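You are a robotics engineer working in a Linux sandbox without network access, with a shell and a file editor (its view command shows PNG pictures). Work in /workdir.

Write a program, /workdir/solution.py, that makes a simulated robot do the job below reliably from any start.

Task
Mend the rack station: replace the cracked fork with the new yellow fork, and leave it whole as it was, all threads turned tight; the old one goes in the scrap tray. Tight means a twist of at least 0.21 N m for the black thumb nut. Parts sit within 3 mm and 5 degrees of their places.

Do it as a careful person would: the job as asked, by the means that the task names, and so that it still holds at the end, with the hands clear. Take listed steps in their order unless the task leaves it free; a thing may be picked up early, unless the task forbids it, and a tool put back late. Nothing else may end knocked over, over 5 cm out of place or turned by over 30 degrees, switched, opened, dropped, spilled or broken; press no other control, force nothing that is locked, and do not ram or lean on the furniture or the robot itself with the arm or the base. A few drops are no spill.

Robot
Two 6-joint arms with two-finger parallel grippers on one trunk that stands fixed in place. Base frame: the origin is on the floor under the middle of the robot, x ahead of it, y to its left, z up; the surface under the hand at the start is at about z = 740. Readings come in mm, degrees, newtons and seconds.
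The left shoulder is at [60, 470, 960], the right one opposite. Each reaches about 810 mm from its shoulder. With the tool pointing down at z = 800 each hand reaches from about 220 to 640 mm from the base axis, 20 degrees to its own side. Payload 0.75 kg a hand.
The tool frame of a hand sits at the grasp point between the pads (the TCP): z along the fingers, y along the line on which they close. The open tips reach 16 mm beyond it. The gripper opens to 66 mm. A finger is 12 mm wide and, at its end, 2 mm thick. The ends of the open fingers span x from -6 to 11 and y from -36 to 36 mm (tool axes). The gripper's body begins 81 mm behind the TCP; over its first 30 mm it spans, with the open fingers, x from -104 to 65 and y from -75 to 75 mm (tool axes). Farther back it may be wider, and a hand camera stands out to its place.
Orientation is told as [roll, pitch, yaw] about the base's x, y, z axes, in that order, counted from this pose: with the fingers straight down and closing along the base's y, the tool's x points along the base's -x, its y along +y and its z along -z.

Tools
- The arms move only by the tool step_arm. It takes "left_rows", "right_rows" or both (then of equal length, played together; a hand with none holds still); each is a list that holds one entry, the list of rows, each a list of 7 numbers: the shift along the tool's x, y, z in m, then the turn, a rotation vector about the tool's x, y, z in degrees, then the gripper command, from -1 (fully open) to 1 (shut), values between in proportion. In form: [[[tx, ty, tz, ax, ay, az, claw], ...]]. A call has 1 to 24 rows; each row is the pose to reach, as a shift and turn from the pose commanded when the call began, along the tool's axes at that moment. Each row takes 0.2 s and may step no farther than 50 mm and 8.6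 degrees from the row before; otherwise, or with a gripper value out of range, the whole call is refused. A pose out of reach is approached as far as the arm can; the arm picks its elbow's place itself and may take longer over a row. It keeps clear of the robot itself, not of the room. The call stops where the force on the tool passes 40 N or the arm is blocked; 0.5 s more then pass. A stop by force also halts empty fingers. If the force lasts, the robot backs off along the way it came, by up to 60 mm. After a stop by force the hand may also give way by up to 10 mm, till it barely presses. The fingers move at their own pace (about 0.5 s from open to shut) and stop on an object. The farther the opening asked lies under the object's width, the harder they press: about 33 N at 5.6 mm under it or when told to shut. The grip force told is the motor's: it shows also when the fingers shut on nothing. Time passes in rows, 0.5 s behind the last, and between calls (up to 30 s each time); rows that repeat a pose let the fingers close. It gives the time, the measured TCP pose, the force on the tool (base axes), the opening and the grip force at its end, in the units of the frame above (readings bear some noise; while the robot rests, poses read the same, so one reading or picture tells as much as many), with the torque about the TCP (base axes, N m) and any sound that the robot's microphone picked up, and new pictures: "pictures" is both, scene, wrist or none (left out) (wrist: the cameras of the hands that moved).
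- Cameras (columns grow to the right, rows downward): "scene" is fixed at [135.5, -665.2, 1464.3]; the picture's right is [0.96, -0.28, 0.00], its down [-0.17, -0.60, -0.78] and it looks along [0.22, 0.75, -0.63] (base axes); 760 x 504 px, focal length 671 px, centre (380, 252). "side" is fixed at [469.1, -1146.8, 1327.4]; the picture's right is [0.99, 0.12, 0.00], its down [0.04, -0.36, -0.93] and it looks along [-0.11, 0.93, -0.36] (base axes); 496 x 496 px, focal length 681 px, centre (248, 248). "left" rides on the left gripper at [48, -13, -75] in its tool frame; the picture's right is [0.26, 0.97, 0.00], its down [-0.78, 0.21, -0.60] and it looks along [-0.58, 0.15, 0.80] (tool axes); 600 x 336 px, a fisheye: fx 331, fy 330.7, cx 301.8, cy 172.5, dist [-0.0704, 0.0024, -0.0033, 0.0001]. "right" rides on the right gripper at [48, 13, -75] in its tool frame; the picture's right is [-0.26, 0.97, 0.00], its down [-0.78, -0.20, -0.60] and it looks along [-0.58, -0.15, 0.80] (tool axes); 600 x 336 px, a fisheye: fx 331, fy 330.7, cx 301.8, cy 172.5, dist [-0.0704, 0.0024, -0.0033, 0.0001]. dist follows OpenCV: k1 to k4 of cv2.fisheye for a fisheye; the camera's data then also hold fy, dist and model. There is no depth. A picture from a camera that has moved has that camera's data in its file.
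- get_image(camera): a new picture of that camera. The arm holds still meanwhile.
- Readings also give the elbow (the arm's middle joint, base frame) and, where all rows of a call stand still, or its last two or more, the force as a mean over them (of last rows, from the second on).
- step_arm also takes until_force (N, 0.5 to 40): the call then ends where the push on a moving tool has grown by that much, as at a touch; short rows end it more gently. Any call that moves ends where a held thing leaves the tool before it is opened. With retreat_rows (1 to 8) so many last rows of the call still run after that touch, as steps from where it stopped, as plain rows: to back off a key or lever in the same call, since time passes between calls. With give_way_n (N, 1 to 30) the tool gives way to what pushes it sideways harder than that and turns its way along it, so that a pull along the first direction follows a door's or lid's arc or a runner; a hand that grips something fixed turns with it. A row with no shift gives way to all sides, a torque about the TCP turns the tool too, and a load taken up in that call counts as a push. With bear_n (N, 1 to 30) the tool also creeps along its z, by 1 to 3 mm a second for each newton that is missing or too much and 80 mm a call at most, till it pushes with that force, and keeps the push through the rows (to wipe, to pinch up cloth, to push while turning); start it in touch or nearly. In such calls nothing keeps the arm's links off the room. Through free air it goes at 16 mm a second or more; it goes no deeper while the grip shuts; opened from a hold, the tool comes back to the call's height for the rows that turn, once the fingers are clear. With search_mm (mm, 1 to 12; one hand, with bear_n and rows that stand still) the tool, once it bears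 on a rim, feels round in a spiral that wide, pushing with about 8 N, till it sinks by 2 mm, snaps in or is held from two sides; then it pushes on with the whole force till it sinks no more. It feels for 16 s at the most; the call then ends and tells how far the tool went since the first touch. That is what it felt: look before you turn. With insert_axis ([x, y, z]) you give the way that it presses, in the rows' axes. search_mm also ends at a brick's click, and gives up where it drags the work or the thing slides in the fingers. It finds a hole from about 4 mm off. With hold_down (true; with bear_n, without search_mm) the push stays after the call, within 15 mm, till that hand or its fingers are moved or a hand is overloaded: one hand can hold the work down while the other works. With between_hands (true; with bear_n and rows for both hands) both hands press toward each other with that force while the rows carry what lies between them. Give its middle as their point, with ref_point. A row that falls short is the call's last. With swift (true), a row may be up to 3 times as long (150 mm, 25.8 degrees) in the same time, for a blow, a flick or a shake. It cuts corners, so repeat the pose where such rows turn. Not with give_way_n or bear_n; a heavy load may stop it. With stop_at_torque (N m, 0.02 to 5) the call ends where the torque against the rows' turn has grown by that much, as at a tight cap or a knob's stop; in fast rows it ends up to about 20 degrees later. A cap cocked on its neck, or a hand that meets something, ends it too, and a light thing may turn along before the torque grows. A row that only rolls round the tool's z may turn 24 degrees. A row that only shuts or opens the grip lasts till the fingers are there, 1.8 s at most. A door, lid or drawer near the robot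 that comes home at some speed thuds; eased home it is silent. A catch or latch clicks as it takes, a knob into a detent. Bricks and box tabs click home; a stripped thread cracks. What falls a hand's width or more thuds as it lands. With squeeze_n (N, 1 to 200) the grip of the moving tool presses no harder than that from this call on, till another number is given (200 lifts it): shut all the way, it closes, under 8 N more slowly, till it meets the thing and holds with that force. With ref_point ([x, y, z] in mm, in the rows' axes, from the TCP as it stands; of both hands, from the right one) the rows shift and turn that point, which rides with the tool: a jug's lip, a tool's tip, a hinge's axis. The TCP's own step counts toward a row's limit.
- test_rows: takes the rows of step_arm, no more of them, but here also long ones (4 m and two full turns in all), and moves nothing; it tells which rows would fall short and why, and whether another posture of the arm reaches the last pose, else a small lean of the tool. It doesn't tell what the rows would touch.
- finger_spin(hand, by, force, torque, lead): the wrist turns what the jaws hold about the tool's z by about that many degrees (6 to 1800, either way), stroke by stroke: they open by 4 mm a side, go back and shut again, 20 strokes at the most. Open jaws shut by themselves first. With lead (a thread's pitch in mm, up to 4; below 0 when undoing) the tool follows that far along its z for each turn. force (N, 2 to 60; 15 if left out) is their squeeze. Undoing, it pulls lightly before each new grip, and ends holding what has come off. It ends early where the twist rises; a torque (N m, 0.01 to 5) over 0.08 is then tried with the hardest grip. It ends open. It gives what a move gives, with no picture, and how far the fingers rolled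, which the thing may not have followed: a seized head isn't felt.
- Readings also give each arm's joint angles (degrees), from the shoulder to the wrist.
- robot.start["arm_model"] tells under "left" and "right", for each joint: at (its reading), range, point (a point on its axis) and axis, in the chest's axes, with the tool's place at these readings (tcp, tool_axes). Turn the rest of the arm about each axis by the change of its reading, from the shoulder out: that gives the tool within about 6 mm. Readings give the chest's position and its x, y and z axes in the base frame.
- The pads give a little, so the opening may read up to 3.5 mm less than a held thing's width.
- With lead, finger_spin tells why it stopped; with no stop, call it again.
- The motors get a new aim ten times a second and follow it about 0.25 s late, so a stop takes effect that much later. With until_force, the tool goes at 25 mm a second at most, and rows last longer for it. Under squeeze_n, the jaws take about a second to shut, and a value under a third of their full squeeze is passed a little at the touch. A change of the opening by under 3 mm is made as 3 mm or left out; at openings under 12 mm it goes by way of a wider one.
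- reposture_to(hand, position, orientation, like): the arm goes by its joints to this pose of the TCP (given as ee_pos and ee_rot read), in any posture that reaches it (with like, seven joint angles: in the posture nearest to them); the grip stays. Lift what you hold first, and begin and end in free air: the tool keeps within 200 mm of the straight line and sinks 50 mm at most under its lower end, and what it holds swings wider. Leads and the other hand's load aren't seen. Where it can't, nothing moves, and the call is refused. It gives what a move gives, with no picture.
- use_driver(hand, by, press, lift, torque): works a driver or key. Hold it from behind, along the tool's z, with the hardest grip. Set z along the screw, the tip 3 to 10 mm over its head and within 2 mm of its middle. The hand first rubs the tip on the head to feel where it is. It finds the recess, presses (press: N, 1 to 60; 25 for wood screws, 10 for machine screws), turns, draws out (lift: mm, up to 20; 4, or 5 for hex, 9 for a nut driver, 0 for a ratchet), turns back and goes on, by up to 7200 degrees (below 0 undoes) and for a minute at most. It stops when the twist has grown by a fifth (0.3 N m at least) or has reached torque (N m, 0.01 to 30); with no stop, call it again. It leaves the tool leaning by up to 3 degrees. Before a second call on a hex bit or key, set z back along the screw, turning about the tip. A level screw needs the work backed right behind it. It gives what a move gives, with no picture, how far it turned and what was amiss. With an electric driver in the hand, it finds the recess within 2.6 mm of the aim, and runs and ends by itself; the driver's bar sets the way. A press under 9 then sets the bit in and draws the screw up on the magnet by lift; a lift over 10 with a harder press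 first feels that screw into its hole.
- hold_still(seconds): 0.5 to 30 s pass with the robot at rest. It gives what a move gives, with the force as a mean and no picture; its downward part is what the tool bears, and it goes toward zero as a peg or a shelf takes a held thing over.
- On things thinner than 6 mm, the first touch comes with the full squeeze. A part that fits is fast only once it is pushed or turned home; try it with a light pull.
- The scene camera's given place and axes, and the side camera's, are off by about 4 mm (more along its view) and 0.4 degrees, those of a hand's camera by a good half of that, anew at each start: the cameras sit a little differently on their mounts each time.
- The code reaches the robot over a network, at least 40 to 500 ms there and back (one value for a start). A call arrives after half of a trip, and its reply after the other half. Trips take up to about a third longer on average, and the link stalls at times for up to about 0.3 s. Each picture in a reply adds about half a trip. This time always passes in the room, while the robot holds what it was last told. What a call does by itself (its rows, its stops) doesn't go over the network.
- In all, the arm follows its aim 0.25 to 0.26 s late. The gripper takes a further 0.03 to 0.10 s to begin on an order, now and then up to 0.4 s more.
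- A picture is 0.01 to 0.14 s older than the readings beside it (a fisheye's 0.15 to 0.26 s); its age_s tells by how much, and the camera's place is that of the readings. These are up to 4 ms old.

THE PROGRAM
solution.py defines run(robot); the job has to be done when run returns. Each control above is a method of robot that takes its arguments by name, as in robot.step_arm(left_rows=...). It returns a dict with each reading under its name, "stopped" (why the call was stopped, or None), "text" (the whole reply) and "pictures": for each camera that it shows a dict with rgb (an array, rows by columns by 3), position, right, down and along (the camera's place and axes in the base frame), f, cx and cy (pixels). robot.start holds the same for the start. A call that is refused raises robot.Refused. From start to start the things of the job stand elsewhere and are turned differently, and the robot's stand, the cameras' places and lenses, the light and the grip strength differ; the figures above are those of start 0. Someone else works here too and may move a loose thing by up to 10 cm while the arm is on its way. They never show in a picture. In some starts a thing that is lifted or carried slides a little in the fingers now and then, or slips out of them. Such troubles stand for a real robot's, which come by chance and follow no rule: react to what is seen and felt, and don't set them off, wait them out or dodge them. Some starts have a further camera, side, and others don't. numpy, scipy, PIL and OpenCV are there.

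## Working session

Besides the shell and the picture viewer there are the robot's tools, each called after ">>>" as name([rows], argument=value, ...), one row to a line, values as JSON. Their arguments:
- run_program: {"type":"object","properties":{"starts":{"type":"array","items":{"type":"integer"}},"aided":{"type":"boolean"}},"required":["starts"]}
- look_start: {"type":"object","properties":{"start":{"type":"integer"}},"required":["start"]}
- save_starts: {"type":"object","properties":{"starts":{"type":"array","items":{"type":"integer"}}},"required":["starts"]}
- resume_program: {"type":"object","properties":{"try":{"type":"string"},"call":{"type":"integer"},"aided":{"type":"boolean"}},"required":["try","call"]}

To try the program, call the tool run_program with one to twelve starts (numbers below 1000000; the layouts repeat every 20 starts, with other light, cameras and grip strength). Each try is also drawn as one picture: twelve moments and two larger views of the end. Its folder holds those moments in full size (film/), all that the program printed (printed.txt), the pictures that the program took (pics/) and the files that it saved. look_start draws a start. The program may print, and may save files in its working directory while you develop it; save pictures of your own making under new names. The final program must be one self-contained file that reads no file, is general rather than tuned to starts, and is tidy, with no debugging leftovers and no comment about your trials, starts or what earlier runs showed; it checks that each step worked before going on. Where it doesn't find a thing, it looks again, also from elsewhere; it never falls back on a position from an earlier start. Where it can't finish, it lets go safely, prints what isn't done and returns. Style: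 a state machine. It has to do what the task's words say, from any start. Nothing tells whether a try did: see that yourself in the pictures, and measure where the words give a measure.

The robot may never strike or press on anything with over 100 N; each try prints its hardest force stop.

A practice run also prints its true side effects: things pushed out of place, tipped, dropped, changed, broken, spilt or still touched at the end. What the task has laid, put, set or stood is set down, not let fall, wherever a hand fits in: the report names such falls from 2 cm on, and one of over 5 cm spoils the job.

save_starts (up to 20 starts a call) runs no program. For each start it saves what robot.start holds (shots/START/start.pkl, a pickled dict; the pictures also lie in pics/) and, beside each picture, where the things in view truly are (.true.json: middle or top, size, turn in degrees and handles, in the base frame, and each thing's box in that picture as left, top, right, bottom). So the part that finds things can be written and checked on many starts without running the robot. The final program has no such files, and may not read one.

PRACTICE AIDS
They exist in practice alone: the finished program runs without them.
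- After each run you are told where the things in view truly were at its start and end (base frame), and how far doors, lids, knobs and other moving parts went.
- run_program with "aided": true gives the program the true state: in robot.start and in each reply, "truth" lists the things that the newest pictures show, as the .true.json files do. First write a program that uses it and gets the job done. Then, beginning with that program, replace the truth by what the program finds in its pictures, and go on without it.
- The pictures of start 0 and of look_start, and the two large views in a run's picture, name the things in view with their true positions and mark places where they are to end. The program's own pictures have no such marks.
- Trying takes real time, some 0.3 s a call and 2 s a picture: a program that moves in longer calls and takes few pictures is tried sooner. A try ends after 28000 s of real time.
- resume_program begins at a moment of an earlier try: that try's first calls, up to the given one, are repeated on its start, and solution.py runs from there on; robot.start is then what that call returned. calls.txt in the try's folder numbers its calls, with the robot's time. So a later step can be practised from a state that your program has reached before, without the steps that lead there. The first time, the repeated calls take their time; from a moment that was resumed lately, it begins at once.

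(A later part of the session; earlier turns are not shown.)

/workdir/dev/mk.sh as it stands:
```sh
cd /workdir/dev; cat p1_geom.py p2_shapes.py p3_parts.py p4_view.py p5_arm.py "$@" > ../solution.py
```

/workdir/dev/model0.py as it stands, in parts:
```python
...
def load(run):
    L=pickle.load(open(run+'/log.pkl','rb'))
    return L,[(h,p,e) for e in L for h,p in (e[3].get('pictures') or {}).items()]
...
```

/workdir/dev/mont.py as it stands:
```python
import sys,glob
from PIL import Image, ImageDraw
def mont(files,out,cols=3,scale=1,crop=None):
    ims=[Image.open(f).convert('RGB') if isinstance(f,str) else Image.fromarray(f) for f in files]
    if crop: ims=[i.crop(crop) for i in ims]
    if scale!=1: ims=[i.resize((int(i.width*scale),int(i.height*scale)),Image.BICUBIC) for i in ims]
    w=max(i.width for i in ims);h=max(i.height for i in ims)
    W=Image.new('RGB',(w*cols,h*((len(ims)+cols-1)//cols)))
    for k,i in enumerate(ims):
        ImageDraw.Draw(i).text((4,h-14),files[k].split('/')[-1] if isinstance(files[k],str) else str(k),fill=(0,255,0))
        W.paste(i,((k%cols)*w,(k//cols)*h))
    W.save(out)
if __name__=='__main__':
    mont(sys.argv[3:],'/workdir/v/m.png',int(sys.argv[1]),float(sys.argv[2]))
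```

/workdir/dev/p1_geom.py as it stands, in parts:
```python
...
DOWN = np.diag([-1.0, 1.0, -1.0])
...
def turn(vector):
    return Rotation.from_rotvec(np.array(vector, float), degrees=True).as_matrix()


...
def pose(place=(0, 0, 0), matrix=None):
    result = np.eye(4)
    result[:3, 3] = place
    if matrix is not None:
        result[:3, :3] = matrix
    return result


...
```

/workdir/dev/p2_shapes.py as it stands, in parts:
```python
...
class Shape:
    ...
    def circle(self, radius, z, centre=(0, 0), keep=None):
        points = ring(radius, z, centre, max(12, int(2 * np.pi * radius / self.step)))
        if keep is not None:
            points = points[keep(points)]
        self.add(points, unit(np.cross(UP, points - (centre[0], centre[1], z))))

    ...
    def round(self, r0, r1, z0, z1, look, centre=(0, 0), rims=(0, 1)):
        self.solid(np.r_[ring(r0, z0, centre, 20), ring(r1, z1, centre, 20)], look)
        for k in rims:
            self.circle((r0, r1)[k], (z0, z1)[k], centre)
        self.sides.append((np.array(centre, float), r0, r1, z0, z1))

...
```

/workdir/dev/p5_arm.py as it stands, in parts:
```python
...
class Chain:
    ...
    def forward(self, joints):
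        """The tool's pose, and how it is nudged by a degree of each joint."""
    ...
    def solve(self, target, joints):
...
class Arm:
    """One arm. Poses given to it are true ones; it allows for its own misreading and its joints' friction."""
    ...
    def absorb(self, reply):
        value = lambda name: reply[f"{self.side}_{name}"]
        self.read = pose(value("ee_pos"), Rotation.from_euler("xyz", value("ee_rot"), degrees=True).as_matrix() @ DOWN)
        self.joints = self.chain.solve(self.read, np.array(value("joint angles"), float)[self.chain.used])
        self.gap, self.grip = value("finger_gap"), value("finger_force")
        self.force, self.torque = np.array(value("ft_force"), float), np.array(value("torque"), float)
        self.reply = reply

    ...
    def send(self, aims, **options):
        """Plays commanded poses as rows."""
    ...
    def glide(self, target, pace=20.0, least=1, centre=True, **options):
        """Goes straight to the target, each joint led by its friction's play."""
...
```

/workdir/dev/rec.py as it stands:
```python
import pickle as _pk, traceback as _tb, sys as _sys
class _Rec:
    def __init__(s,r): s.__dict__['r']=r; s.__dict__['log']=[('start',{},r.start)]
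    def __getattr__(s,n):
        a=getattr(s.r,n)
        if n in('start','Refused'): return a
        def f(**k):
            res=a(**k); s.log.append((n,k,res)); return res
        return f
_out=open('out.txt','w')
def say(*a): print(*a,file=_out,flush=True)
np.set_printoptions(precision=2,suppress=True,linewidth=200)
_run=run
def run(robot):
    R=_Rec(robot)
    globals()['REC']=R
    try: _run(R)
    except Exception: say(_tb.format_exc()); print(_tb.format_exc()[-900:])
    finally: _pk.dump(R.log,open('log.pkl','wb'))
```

```bash
cd /workdir; head -44 runs/004_start2/out.txt | tr -s ' ' | cut -d F -f1
```

```text
right far [ 1.5 -0.1 -3.3 -0.06 0.7 -0.3 ]
0 [-1.37 -0.03 3.94] [-1.03 -0.57 -3.24] dq [ 0.28 -0.8 0.65 -0.45 -0.39 -0.01] miss [ 0.06 0.28 0.13 -0.05 0.19 -0.04] 
1 [1.03 0.57 3.24] [0.57 1.73 0.36] dq [-0.06 -0.28 -0.13 0.05 -0.19 0.04] miss [ 0.07 -0.03 -0.01 0.04 -0.45 -0.03] 
2 [-0.57 -1.73 -0.36] [-1.63 -1.07 0.16] dq [-0.07 0.03 0.01 -0.04 0.45 0.03] miss [ 0.06 -0.14 0.21 -0.04 0.32 -0.04] 
0 [ 1.81 -0.41 0.28] [ 0.49 -0.19 -1.28] dq [-0.19 -0.11 0.13 0.03 -0.42 -0.09] miss [-0.09 0.07 0.12 0.1 -0.18 -0.19] 
1 [-0.49 0.19 1.28] [0.29 1.01 2.32] dq [ 0.09 -0.07 -0.12 -0.1 0.18 0.19] miss [ 0.09 0.03 -0.5 -0.08 0.26 -0.01] 
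2 [-0.29 -1.01 -2.32] [-2.51 -0.79 -2.58] dq [-0.09 -0.03 0.5 0.08 -0.26 0.01] miss [ 0.11 -0.13 0.72 0.05 -0.08 0.01] 
0 [15.24 11.87 -5.54] [-0.94 0.03 1.64] dq [-0.23 4.9 -7.62 -0.05 2.21 -0.13] miss [ 0.07 -0.19 0.03 0. 0.16 -0.03] 
1 [ 0.94 -0.03 -1.64] [1.26 1.03 0.84] dq [-0.07 0.19 -0.03 -0. -0.16 0.03] miss [ 0.01 0.06 -0.27 -0.06 -0.2 0.31] 
2 [-1.26 -1.03 -0.84] [0.56 0.33 0.94] dq [-0.01 -0.06 0.27 0.07 0.2 -0.31] miss [-0.02 0.09 -0.34 0.01 0.15 0.28] 
0 [-14.87 -10.42 6.14] [ 0.47 -0.38 -1.54] dq [ 0.34 -4.97 7.62 -0.01 -2.55 0.04] miss [-0.11 -0.05 0.38 0.11 -0.42 -0.11] 
1 [-0.47 0.38 1.54] [-0.63 -1.68 -0.84] dq [ 0.11 0.05 -0.38 -0.11 0.42 0.11] miss [-0.07 -0.06 0.26 -0.03 0.2 -0.07] 
2 [0.63 1.68 0.84] [1.37 2.52 1.96] dq [ 0.07 0.06 -0.26 0.04 -0.19 0.07] miss [ 0.03 0.08 -0.5 0.16 -0.26 0.02] 
0 [-7.08 -2.56 -5.74] [-1.82 -1.34 0.64] dq [ 0.42 -1.07 2.95 -0.16 -1.19 0.42] miss [ 0.08 -0.49 0.72 -0.11 -0.14 0.09] 
1 [ 1.82 1.34 -0.64] [ 0.38 1.56 -0.36] dq [-0.08 0.49 -0.72 0.11 0.14 -0.09] miss [ 0.01 0.37 -0.57 0.2 0.22 0. ] 
2 [-0.38 -1.56 0.36] [-0.22 -0.54 -0.26] dq [-0.01 -0.37 0.57 -0.2 -0.22 -0. ] miss [ 0.01 -0.14 0.29 -0.1 -0.16 -0.08] 
0 [-0.12 -4.24 0.84] [ 0.42 1.64 -1.64] dq [-0.36 -0.78 1.18 0.1 -0.39 -0.27] miss [ 0.1 0.39 -0.36 -0. -0.03 -0. ] 
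1 [-0.42 -1.64 1.64] [-0.68 -2.46 1.46] dq [-0.1 -0.39 0.36 0. 0.03 0. ] miss [-0.13 -0.4 0.4 -0.02 0.19 -0.03] 
2 [ 0.68 2.46 -1.46] [0.22 1.14 1.16] dq [ 0.13 0.4 -0.4 0.02 -0.19 0.03] miss [ 0.1 0.04 -0.29 -0.08 0.04 0.21] 
0 [7.51 5.34 1.87] [-0.21 0.56 0.73] dq [-0.2 2.5 -4.69 0.08 2.4 -0.31] miss [ 0.02 -0.02 -0.1 0.11 0.03 0.12] 
1 [ 0.21 -0.56 -0.73] [-0.61 -0.64 -0.17] dq [-0.02 0.02 0.1 -0.11 -0.03 -0.12] miss [ 0. -0.05 0.12 -0.02 0.13 0.1 ] 
2 [0.61 0.64 0.17] [-0.11 0.66 -0.67] dq [-0. 0.05 -0.12 0.02 -0.13 -0.1 ] miss [ 0.02 0.02 0.09 0.11 -0.2 -0.39] 
right far [-1.6 -3. 3.5 0.17 -0.27 0.1 ]
0 [ 2.97 2.33 -3.15] [-0.17 -0.53 -0.75] dq [-0.15 1.06 -0.96 0.11 0.2 -0.1 ] miss [-0.08 0.09 0.02 0.11 0.09 0.18] 
1 [0.17 0.53 0.75] [2.13 0.27 1.95] dq [ 0.08 -0.09 -0.02 -0.11 -0.09 -0.18] miss [-0.1 -0.12 -0.22 -0.22 -0.06 -0.11] 
2 [-2.13 -0.27 -1.95] [-1.17 -0.13 -2.45] dq [0.1 0.12 0.22 0.22 0.06 0.11] miss [-0.03 0.35 -0.02 0.33 0.17 -0.17] 
0 [ 2.51 1.08 -0.13] [1.59 2.12 0.43] dq [-0.02 0.13 -0.17 -0.33 -0.46 0.11] miss [ 0.07 0.18 -0.37 -0.11 -0.21 0.12] 
1 [-1.59 -2.12 -0.43] [-1.01 0.02 1.83] dq [-0.07 -0.18 0.37 0.11 0.21 -0.12] miss [ 0.06 -0.14 -0.17 0.11 0.51 0.11] 
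2 [ 1.01 -0.02 -1.83] [-0.11 -0.48 -1.87] dq [-0.06 0.14 0.17 -0.11 -0.51 -0.11] miss [ 0.07 0.37 -0.18 -0.23 0.31 -0.04] 
0 [-11.82 -4.38 6.3 ] [1.62 2.28 1.7 ] dq [ 0.76 -2.66 2.75 0.23 -0.59 0.87] miss [ 0.03 -0.2 -0.06 -0.01 -0.65 -0.07] 
1 [-1.62 -2.28 -1.7 ] [-0.98 -1.12 -1.6 ] dq [-0.03 0.2 0.06 0.01 0.65 0.07] miss [0. 0.12 0.17 0. 0.12 0. ] 
2 [0.98 1.12 1.6 ] [1.62 1.58 2.9 ] dq [-0. -0.12 -0.17 -0. -0.12 -0. ] miss [-0.03 -0.27 -0.21 -0. -0.23 -0.13] 
0 [ 6.59 2.79 -5.26] [-1.89 0.01 -2.74] dq [-0.45 1.91 -1.81 0. 0.6 -0.36] miss [ 0.2 0.2 0.28 -0. -0.17 0. ] 
1 [ 1.89 -0.01 2.74] [-0.69 0.41 2.56] dq [-0.2 -0.2 -0.28 0. 0.17 -0. ] miss [ 0.16 -0.29 -0.1 -0.11 0.29 0. ] 
2 [ 0.69 -0.41 -2.56] [ 0.11 -3.39 -3.24] dq [-0.16 0.29 0.1 0.11 -0.29 -0. ] miss [-0.41 0.13 0.48 0.22 -0.12 -0. ] 
0 [2.52 4.24 4.47] [ 0.88 -0.44 1.23] dq [ 0.21 0.17 -1.21 -0.22 0.54 -0.2 ] miss [-0.04 0. -0.26 -0.22 0.36 0.16] 
1 [-0.88 0.44 -1.23] [1.08 1.76 0.93] dq [ 0.04 -0. 0.26 0.22 -0.36 -0.16] miss [-0.01 -0.02 -0.16 0.11 -0.32 -0.05] 
2 [-1.08 -1.76 -0.93] [-0.42 -1.54 -0.67] dq [ 0.01 0.02 0.16 -0.11 0.32 0.05] miss [ 0. 0.04 0.08 -0.22 0.28 -0. ] 
0 [-7.74 -0.4 7.44] [-1.16 -0.2 0.76] dq [ 0.69 -1.72 1.07 0.22 0.25 0.69] miss [-0.04 -0.27 0.25 0.33 -0.08 -0.28] 
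1 [ 1.16 0.2 -0.76] [ 0.84 1.4 -1.64] dq [ 0.04 0.27 -0.25 -0.33 0.08 0.28] miss [ 0.18 0.46 -0.36 -0.33 -0. 0.31] 
2 [-0.84 -1.4 1.64] [-1.16 0.9 1.46] dq [-0.18 -0.46 0.36 0.33 0. -0.31] miss [ 0.11 -0.3 0.15 0.22 -0.15 -0.18] 
0 [ 9.19 -0.86 -7.79] [ 0.61 0.86 -0.41] dq [-0.95 1.68 -0.93 -0.22 -0.45 -0.66] miss [ 0.01 0.15 -0.15 0. -0.11 -0.09] 
1 [-0.61 -0.86 0.41] [-0.59 -0.54 0.49] dq [-0.01 -0.15 0.15 -0. 0.11 0.09] miss [ 0.06 -0.23 0.26 -0.11 -0.12 0.31] 
2 [ 0.59 0.54 -0.49] [-0.89 -0.04 -1.21] dq [-0.06 0.23 -0.26 0.11 0.12 -0.31] miss [ 0.04 0.23 -0.1 0.11 0.27 0.2 ] 
```

```bash
cd /workdir; cat > dev/x1.py <<'E'
def run(robot):
    D=[]
    a=Arm(robot,'right')
    T=pose([380,-150,900],turn((0,0,50))@DOWN)
    a.glide(T); q0=a.chain.solve(a.aim,a.joints)
    amp=np.array([.8,1.6,1.6,.8,1.2,.8])
    def step(u,n=1):
        c=q0+u*amp; a.send([a.chain.forward(c)[0]]*n); D.append((a.reply['time_s'],c,a.joints.copy(),a.chain.forward(a.joints)[1].T@np.r_[a.force,a.torque*1000]/np.radians(1)*np.r_[1,1,1,1,1,1],a.force,a.torque))
    for i in range(6): step(0)
    for u in np.r_[np.linspace(0,1,13),np.linspace(1,-1,25),np.linspace(-1,0,13)]: step(u)
    for u in (1,-1,1,0,-1,0,3,0,-3,0):
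        for i in range(4): step(u)
    _pk.dump(D,open('D.pkl','wb'))
E
sh dev/mk.sh x1.py rec.py; python3 -c "import matplotlib; print(matplotlib.__version__)"
```

```text
Traceback (most recent call last):
  File "<string>", line 1, in <module>
    import matplotlib; print(matplotlib.__version__)
    ^^^^^^^^^^^^^^^^^
ModuleNotFoundError: No module named 'matplotlib'
```

>>> run_program(starts=[14])

```text
start 14: the program ran to its end; ended at 51 s after 63 calls; force stops 0; side effects: none; picture: runs/005_start14/film.png
truly, at the start (base frame, mm): yellow fork middle [430.0, 118.0, 747.0], turned 133.0 degrees; clamp bar middle [505.0, -110.0, 830.0], turned -90.0 degrees; empty tool holder middle [445.0, -110.0, 831.0], turned -90.0 degrees; black thumb nut middle [505.0, -62.0, 845.0], turned -90.0 degrees; black thumb nut middle [505.0, -158.0, 845.0], turned -90.0 degrees; cracked fork middle [475.0, -110.0, 817.0], turned -90.0 degrees; fork scrap top [490.0, -310.0, 744.0], turned -90.0 degrees; rack station leaflet middle [687.0, -110.0, 873.0], turned -90.0 degrees; scrap tray middle [490.0, -310.0, 752.0], turned -90.0 degrees
truly, at the end (base frame, mm): yellow fork middle [430.0, 118.0, 747.0], turned 133.0 degrees; clamp bar middle [505.0, -110.0, 830.0], turned -90.0 degrees; empty tool holder middle [445.0, -110.0, 831.0], turned -90.0 degrees; black thumb nut middle [505.0, -62.0, 845.0], turned -90.0 degrees; black thumb nut middle [505.0, -158.0, 845.0], turned -90.0 degrees; cracked fork middle [475.0, -110.0, 817.0], turned -90.0 degrees; fork scrap top [490.0, -310.0, 744.0], turned -90.0 degrees; scrap tray middle [490.0, -310.0, 752.0], turned -90.0 degrees; rack station leaflet middle [687.0, -110.0, 873.0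], turned -90.0 degrees; flange disc middle [405.0, -480.0, 744.0], turned -90.0 degrees; long sanding strip middle [510.0, -480.0, 763.0], turned 0.0 degrees; long sanding strip middle [510.0, -518.0, 763.0], turned 0.0 degrees; flange disc middle [405.0, -570.0, 744.0], turned -90.0 degrees; long sanding strip middle [510.0, -556.0, 763.0], turned 0.0 degrees
, in run
    try: _run(R)
         ~~~~^^^
  File "solution.py", line 687, in run
    for i in range(4): step(u)
                       ~~~~^^^
  File "solution.py", line 683, in step
    c=q0+u*amp; a.send([a.chain.forward(c)[0]]*n); D.append((a.reply['time_s'],c,a.joints.copy(),a.chain.forward(a.joints)[1].T@np.r_[a.force,a.torque*1000]/np.radians(1)*np.r_[1,1,1,1,1,1],a.force,a.torque))
                ~~~~~~^^^^^^^^^^^^^^^^^^^^^^^^^^^
  File "solution.py", line 645, in send
    reply = self.robot.step_arm(**{f"{self.side}_rows": [rows]}, **options)
  File "solution.py", line 696, in f
    res=a(**k); s.log.append((n,k,res)); return res
           ~~~~~~~~~~~~^^
Refused: row 1 steps farther than a row can; nothing moved
```

```bash
cd /workdir; cat >> dev/model0.py <<'E'
def plot(series,out,cols=2,W=800,H=300):
    ims=[]
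    for title,ys in series:
        im=np.full((H,W,3),255,np.uint8); al=np.concatenate(ys); lo,hi=al.min(),al.max()+1e-9
        for g in np.linspace(lo,hi,5):
            y=int(H-20-(g-lo)/(hi-lo)*(H-40)); cv2.line(im,(0,y),(W,y),(220,220,220)); cv2.putText(im,'%.2f'%g,(2,y),0,.4,(0,0,0))
        for y,c in zip(ys,[(200,0,0),(0,0,220),(0,150,0),(0,0,0)]):
            p=np.c_[np.linspace(45,W-10,len(y)),H-20-(np.array(y)-lo)/(hi-lo)*(H-40)].astype(np.int32); cv2.polylines(im,[p],False,c,1,cv2.LINE_AA)
            for u in p: cv2.circle(im,tuple(u.tolist()),2,c,-1)
        cv2.putText(im,title,(60,14),0,.5,(0,0,0)); ims.append(im)
    mont(ims,out,cols)
E
cat > dev/t.py <<'E'
exec(open('/workdir/dev/model0.py').read()); exec(open('/workdir/dev/p5_arm.py').read())
L=pickle.load(open('runs/005_start14/log.pkl','rb'))
class R: start=L[0][2]
a=Arm(R,'right'); C=[];Q=[];T=[]
for n,k,r in L[1:]:
    w=np.array(k['right_rows'][0][-1]); a.aim=a.aim@pose(w[:3]*1000,turn(w[3:6])); a.absorb(r)
    C.append(a.chain.solve(a.aim,a.joints));Q.append(a.joints); J=a.chain.forward(a.joints)[1]; T.append(J[:3].T@a.force/np.radians(1)/1000+J[3:].T@a.torque)
C,Q,T=map(np.array,(C,Q,T)); print([round(l[2]['time_s'],1) for l in L[:8]])
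K=[np.polyfit((Q-C)[:,j],T[:,j],1) for j in range(6)]; print(np.array(K))
plot([('q%d'%j,[C[:,j]-C[0,j],Q[:,j]-C[0,j],-T[:,j]/K[j][0]]) for j in range(6)],'v/m.png')
E
python3 dev/t.py
```

```text
[0.0, 3.6, 4.3, 5.1, 5.9, 6.6, 7.4, 8.3]
[[ 0.32 -0.02]
 [ 0.75 -0.3 ]
 [ 0.41 -0.04]
 [ 0.22 -0.  ]
 [ 0.26 -0.16]
 [ 0.09  0.01]]
```

View /workdir/v/m.png

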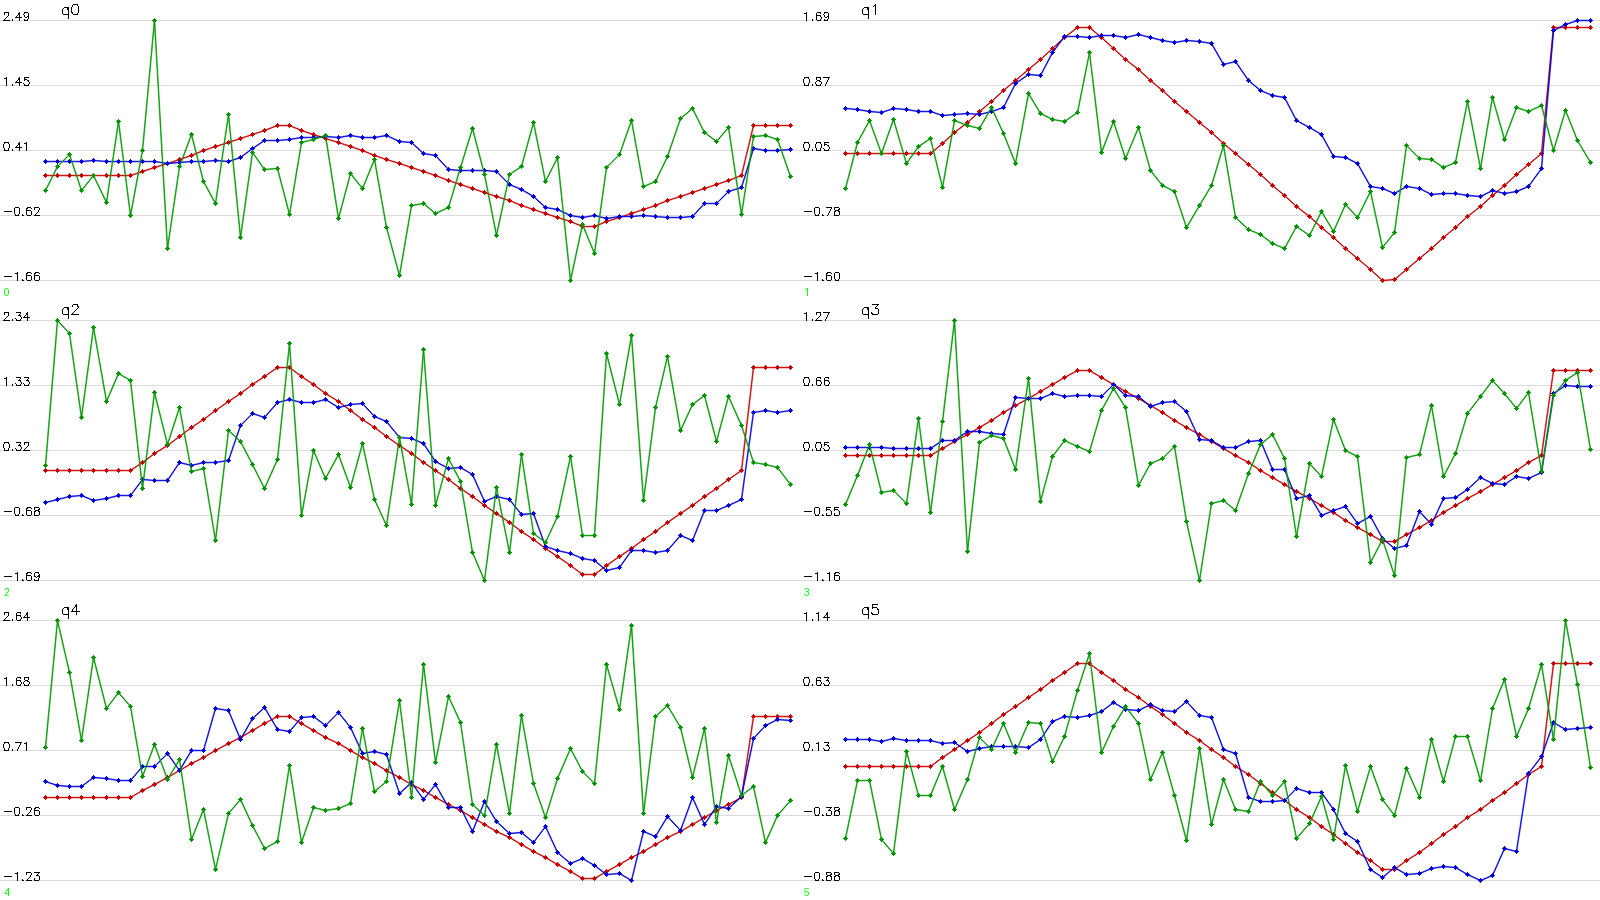

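```bash
cd /workdir; cat > dev/x1.py <<'E'
def run(robot):
    a=Arm(robot,'right')
    T=pose([380,-150,900],turn((0,0,50))@DOWN)
    a.glide(T); q0=a.joints+[0,-.4,.2,0,0,0]
    amp=np.array([0,0,0,.6,.8,.8])
    def step(u,n=1):
        c=q0+u*amp; a.send([a.chain.forward(c)[0]]*n)
    for i in range(4): step(0)
    for u in np.r_[np.linspace(0,1,11),np.linspace(1,-1,21),np.linspace(-1,0,11)]: step(u)
    for u in (1,-1,1,0,-1,0,.5,0,-.5,0):
        for i in range(2): step(u)
E
sh dev/mk.sh x1.py rec.py
```

```text
(no output)
```

>>> run_program(starts=[14], aided=true)

```text
start 14: the program ran to its end; ended at 55 s after 68 calls; force stops 0; side effects: none; picture: runs/006_start14/film.png
truly, at the start (base frame, mm): yellow fork middle [430.0, 118.0, 747.0], turned 133.0 degrees; clamp bar middle [505.0, -110.0, 830.0], turned -90.0 degrees; empty tool holder middle [445.0, -110.0, 831.0], turned -90.0 degrees; black thumb nut middle [505.0, -62.0, 845.0], turned -90.0 degrees; black thumb nut middle [505.0, -158.0, 845.0], turned -90.0 degrees; cracked fork middle [475.0, -110.0, 817.0], turned -90.0 degrees; fork scrap top [490.0, -310.0, 744.0], turned -90.0 degrees; rack station leaflet middle [687.0, -110.0, 873.0], turned -90.0 degrees; scrap tray middle [490.0, -310.0, 752.0], turned -90.0 degrees
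truly, at the end (base frame, mm): yellow fork middle [430.0, 118.0, 747.0], turned 133.0 degrees; clamp bar middle [505.0, -110.0, 830.0], turned -90.0 degrees; empty tool holder middle [445.0, -110.0, 831.0], turned -90.0 degrees; black thumb nut middle [505.0, -62.0, 845.0], turned -90.0 degrees; black thumb nut middle [505.0, -158.0, 845.0], turned -90.0 degrees; cracked fork middle [475.0, -110.0, 817.0], turned -90.0 degrees; fork scrap top [490.0, -310.0, 744.0], turned -90.0 degrees; scrap tray middle [490.0, -310.0, 752.0], turned -90.0 degrees; rack station leaflet middle [687.0, -110.0, 873.0], turned -90.0 degrees; flange disc middle [405.0, -480.0, 744.0], turned -90.0 degrees; long sanding strip middle [510.0, -480.0, 763.0], turned 0.0 degrees; long sanding strip middle [510.0, -518.0, 763.0], turned 0.0 degrees
```

```bash
cd /workdir; sed -i 's/005_start14/006_start14/; s/,-T\[:,j\]\/K\[j\]\[0\]//' dev/t.py; python3 dev/t.py >/dev/null; python3 - <<'E'
import pickle
L=pickle.load(open('/workdir/runs/006_start14/log.pkl','rb'))
for n,k,r in L[5:24]: print(r['right_ee_pos'],r['right_ee_rot'],r['right_joint angles'])
E
```

```text
[379.1, -148.1, 896.7] [0.2, 0.2, 49.9] [45.2, 24.0, 0.0, 88.3, 0.1, 68.0, -4.8]
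[379.1, -148.1, 896.7] [0.2, 0.2, 49.9] [45.2, 24.0, 0.0, 88.3, 0.1, 68.0, -4.8]
[379.1, -148.0, 896.7] [0.2, 0.2, 49.9] [45.2, 24.0, 0.0, 88.3, 0.1, 68.0, -4.8]
[377.2, -149.4, 896.9] [0.2, 0.8, 49.9] [45.2, 24.0, 0.0, 88.3, 0.2, 68.7, -4.8]
[377.1, -149.5, 897.0] [0.2, 0.9, 49.9] [45.2, 24.0, 0.0, 88.2, 0.2, 68.7, -4.8]
[377.2, -149.4, 897.1] [0.2, 0.9, 49.9] [45.2, 24.0, 0.0, 88.2, 0.2, 68.7, -4.8]
[376.8, -149.0, 897.2] [0.4, 0.9, 49.7] [45.2, 24.0, 0.0, 88.2, 0.3, 68.8, -4.7]
[376.8, -149.0, 897.2] [0.4, 0.9, 49.7] [45.2, 24.0, 0.0, 88.2, 0.3, 68.8, -4.6]
[376.7, -149.1, 897.2] [0.4, 0.9, 49.7] [45.2, 24.0, 0.0, 88.2, 0.3, 68.8, -4.6]
[376.1, -149.0, 897.1] [0.6, 1.0, 49.6] [45.2, 24.0, 0.0, 88.2, 0.5, 68.9, -4.6]
[376.1, -149.0, 897.1] [0.6, 1.0, 49.6] [45.2, 24.0, 0.0, 88.2, 0.5, 68.9, -4.6]
[375.6, -148.8, 897.2] [0.7, 1.0, 49.5] [45.2, 24.0, 0.0, 88.2, 0.7, 69.0, -4.5]
[375.6, -148.8, 897.2] [0.7, 1.0, 49.5] [45.2, 24.0, 0.0, 88.2, 0.7, 69.0, -4.5]
[375.6, -148.8, 897.2] [0.7, 1.0, 49.5] [45.2, 23.9, 0.0, 88.2, 0.7, 69.0, -4.5]
[375.6, -148.8, 897.3] [0.7, 1.0, 49.5] [45.2, 23.9, 0.0, 88.2, 0.7, 69.0, -4.5]
[375.7, -148.7, 897.3] [0.7, 1.0, 49.5] [45.2, 24.0, 0.0, 88.1, 0.7, 69.0, -4.5]
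[376.0, -149.0, 897.4] [0.6, 1.0, 49.5] [45.2, 24.0, 0.0, 88.1, 0.6, 69.0, -4.5]
[376.1, -148.9, 897.5] [0.6, 1.0, 49.5] [45.2, 24.0, 0.0, 88.1, 0.6, 69.0, -4.5]
[376.3, -148.7, 897.5] [0.6, 0.9, 49.5] [45.2, 24.0, 0.0, 88.1, 0.6, 69.0, -4.5]
```

View /workdir/v/m.png

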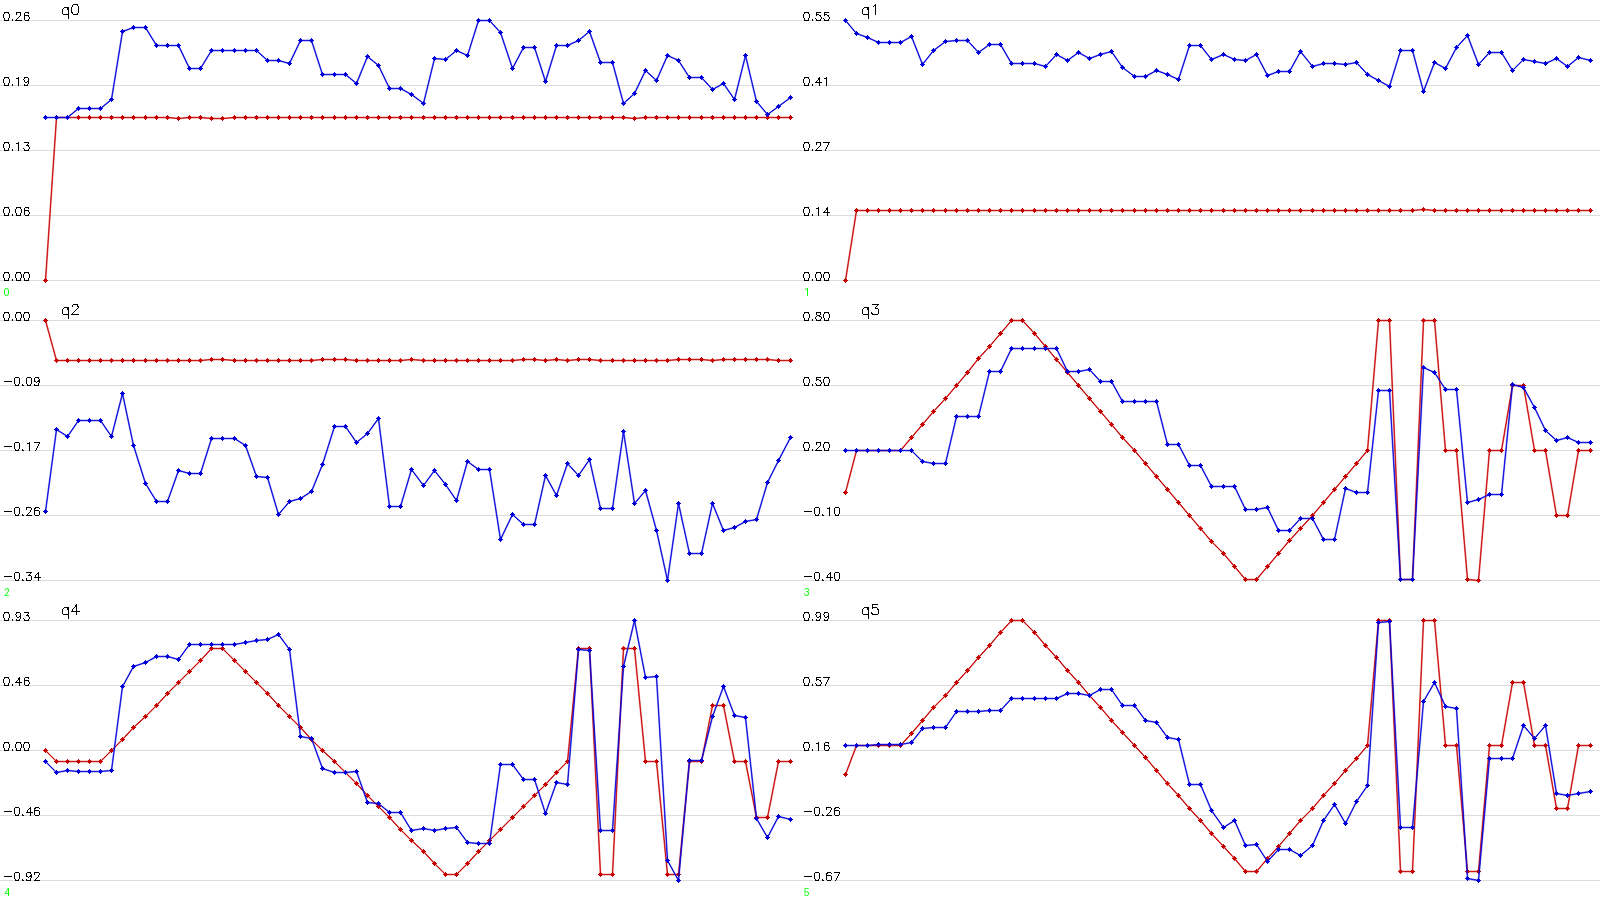

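```bash
cd /workdir && ls dev runs && cat dev/mk.sh && cat dev/rec.py
```

```text
dev:
ba0.py
base0.py
cal1.pkl
calfinger.py
calfork.py
calstation.py
kin0.py
mk.sh
model0.py
mont.py
p1_geom.py
p2_shapes.py
p3_parts.py
p4_view.py
p5_arm.py
parmodel.py
rec.py
t.py
vis0.py
x1.py

runs:
002_start0
003_start2
003_start4
004_start2
005_start14
006_start14
cd /workdir/dev; cat p1_geom.py p2_shapes.py p3_parts.py p4_view.py p5_arm.py "$@" > ../solution.py
import pickle as _pk, traceback as _tb, sys as _sys
class _Rec:
    def __init__(s,r): s.__dict__['r']=r; s.__dict__['log']=[('start',{},r.start)]
    def __getattr__(s,n):
        a=getattr(s.r,n)
        if n in('start','Refused'): return a
        def f(**k):
            res=a(**k); s.log.append((n,k,res)); return res
        return f
_out=open('out.txt','w')
def say(*a): print(*a,file=_out,flush=True)
np.set_printoptions(precision=2,suppress=True,linewidth=200)
_run=run
def run(robot):
    R=_Rec(robot)
    globals()['REC']=R
    try: _run(R)
    except Exception: say(_tb.format_exc()); print(_tb.format_exc()[-900:])
    finally: _pk.dump(R.log,open('log.pkl','wb'))
```

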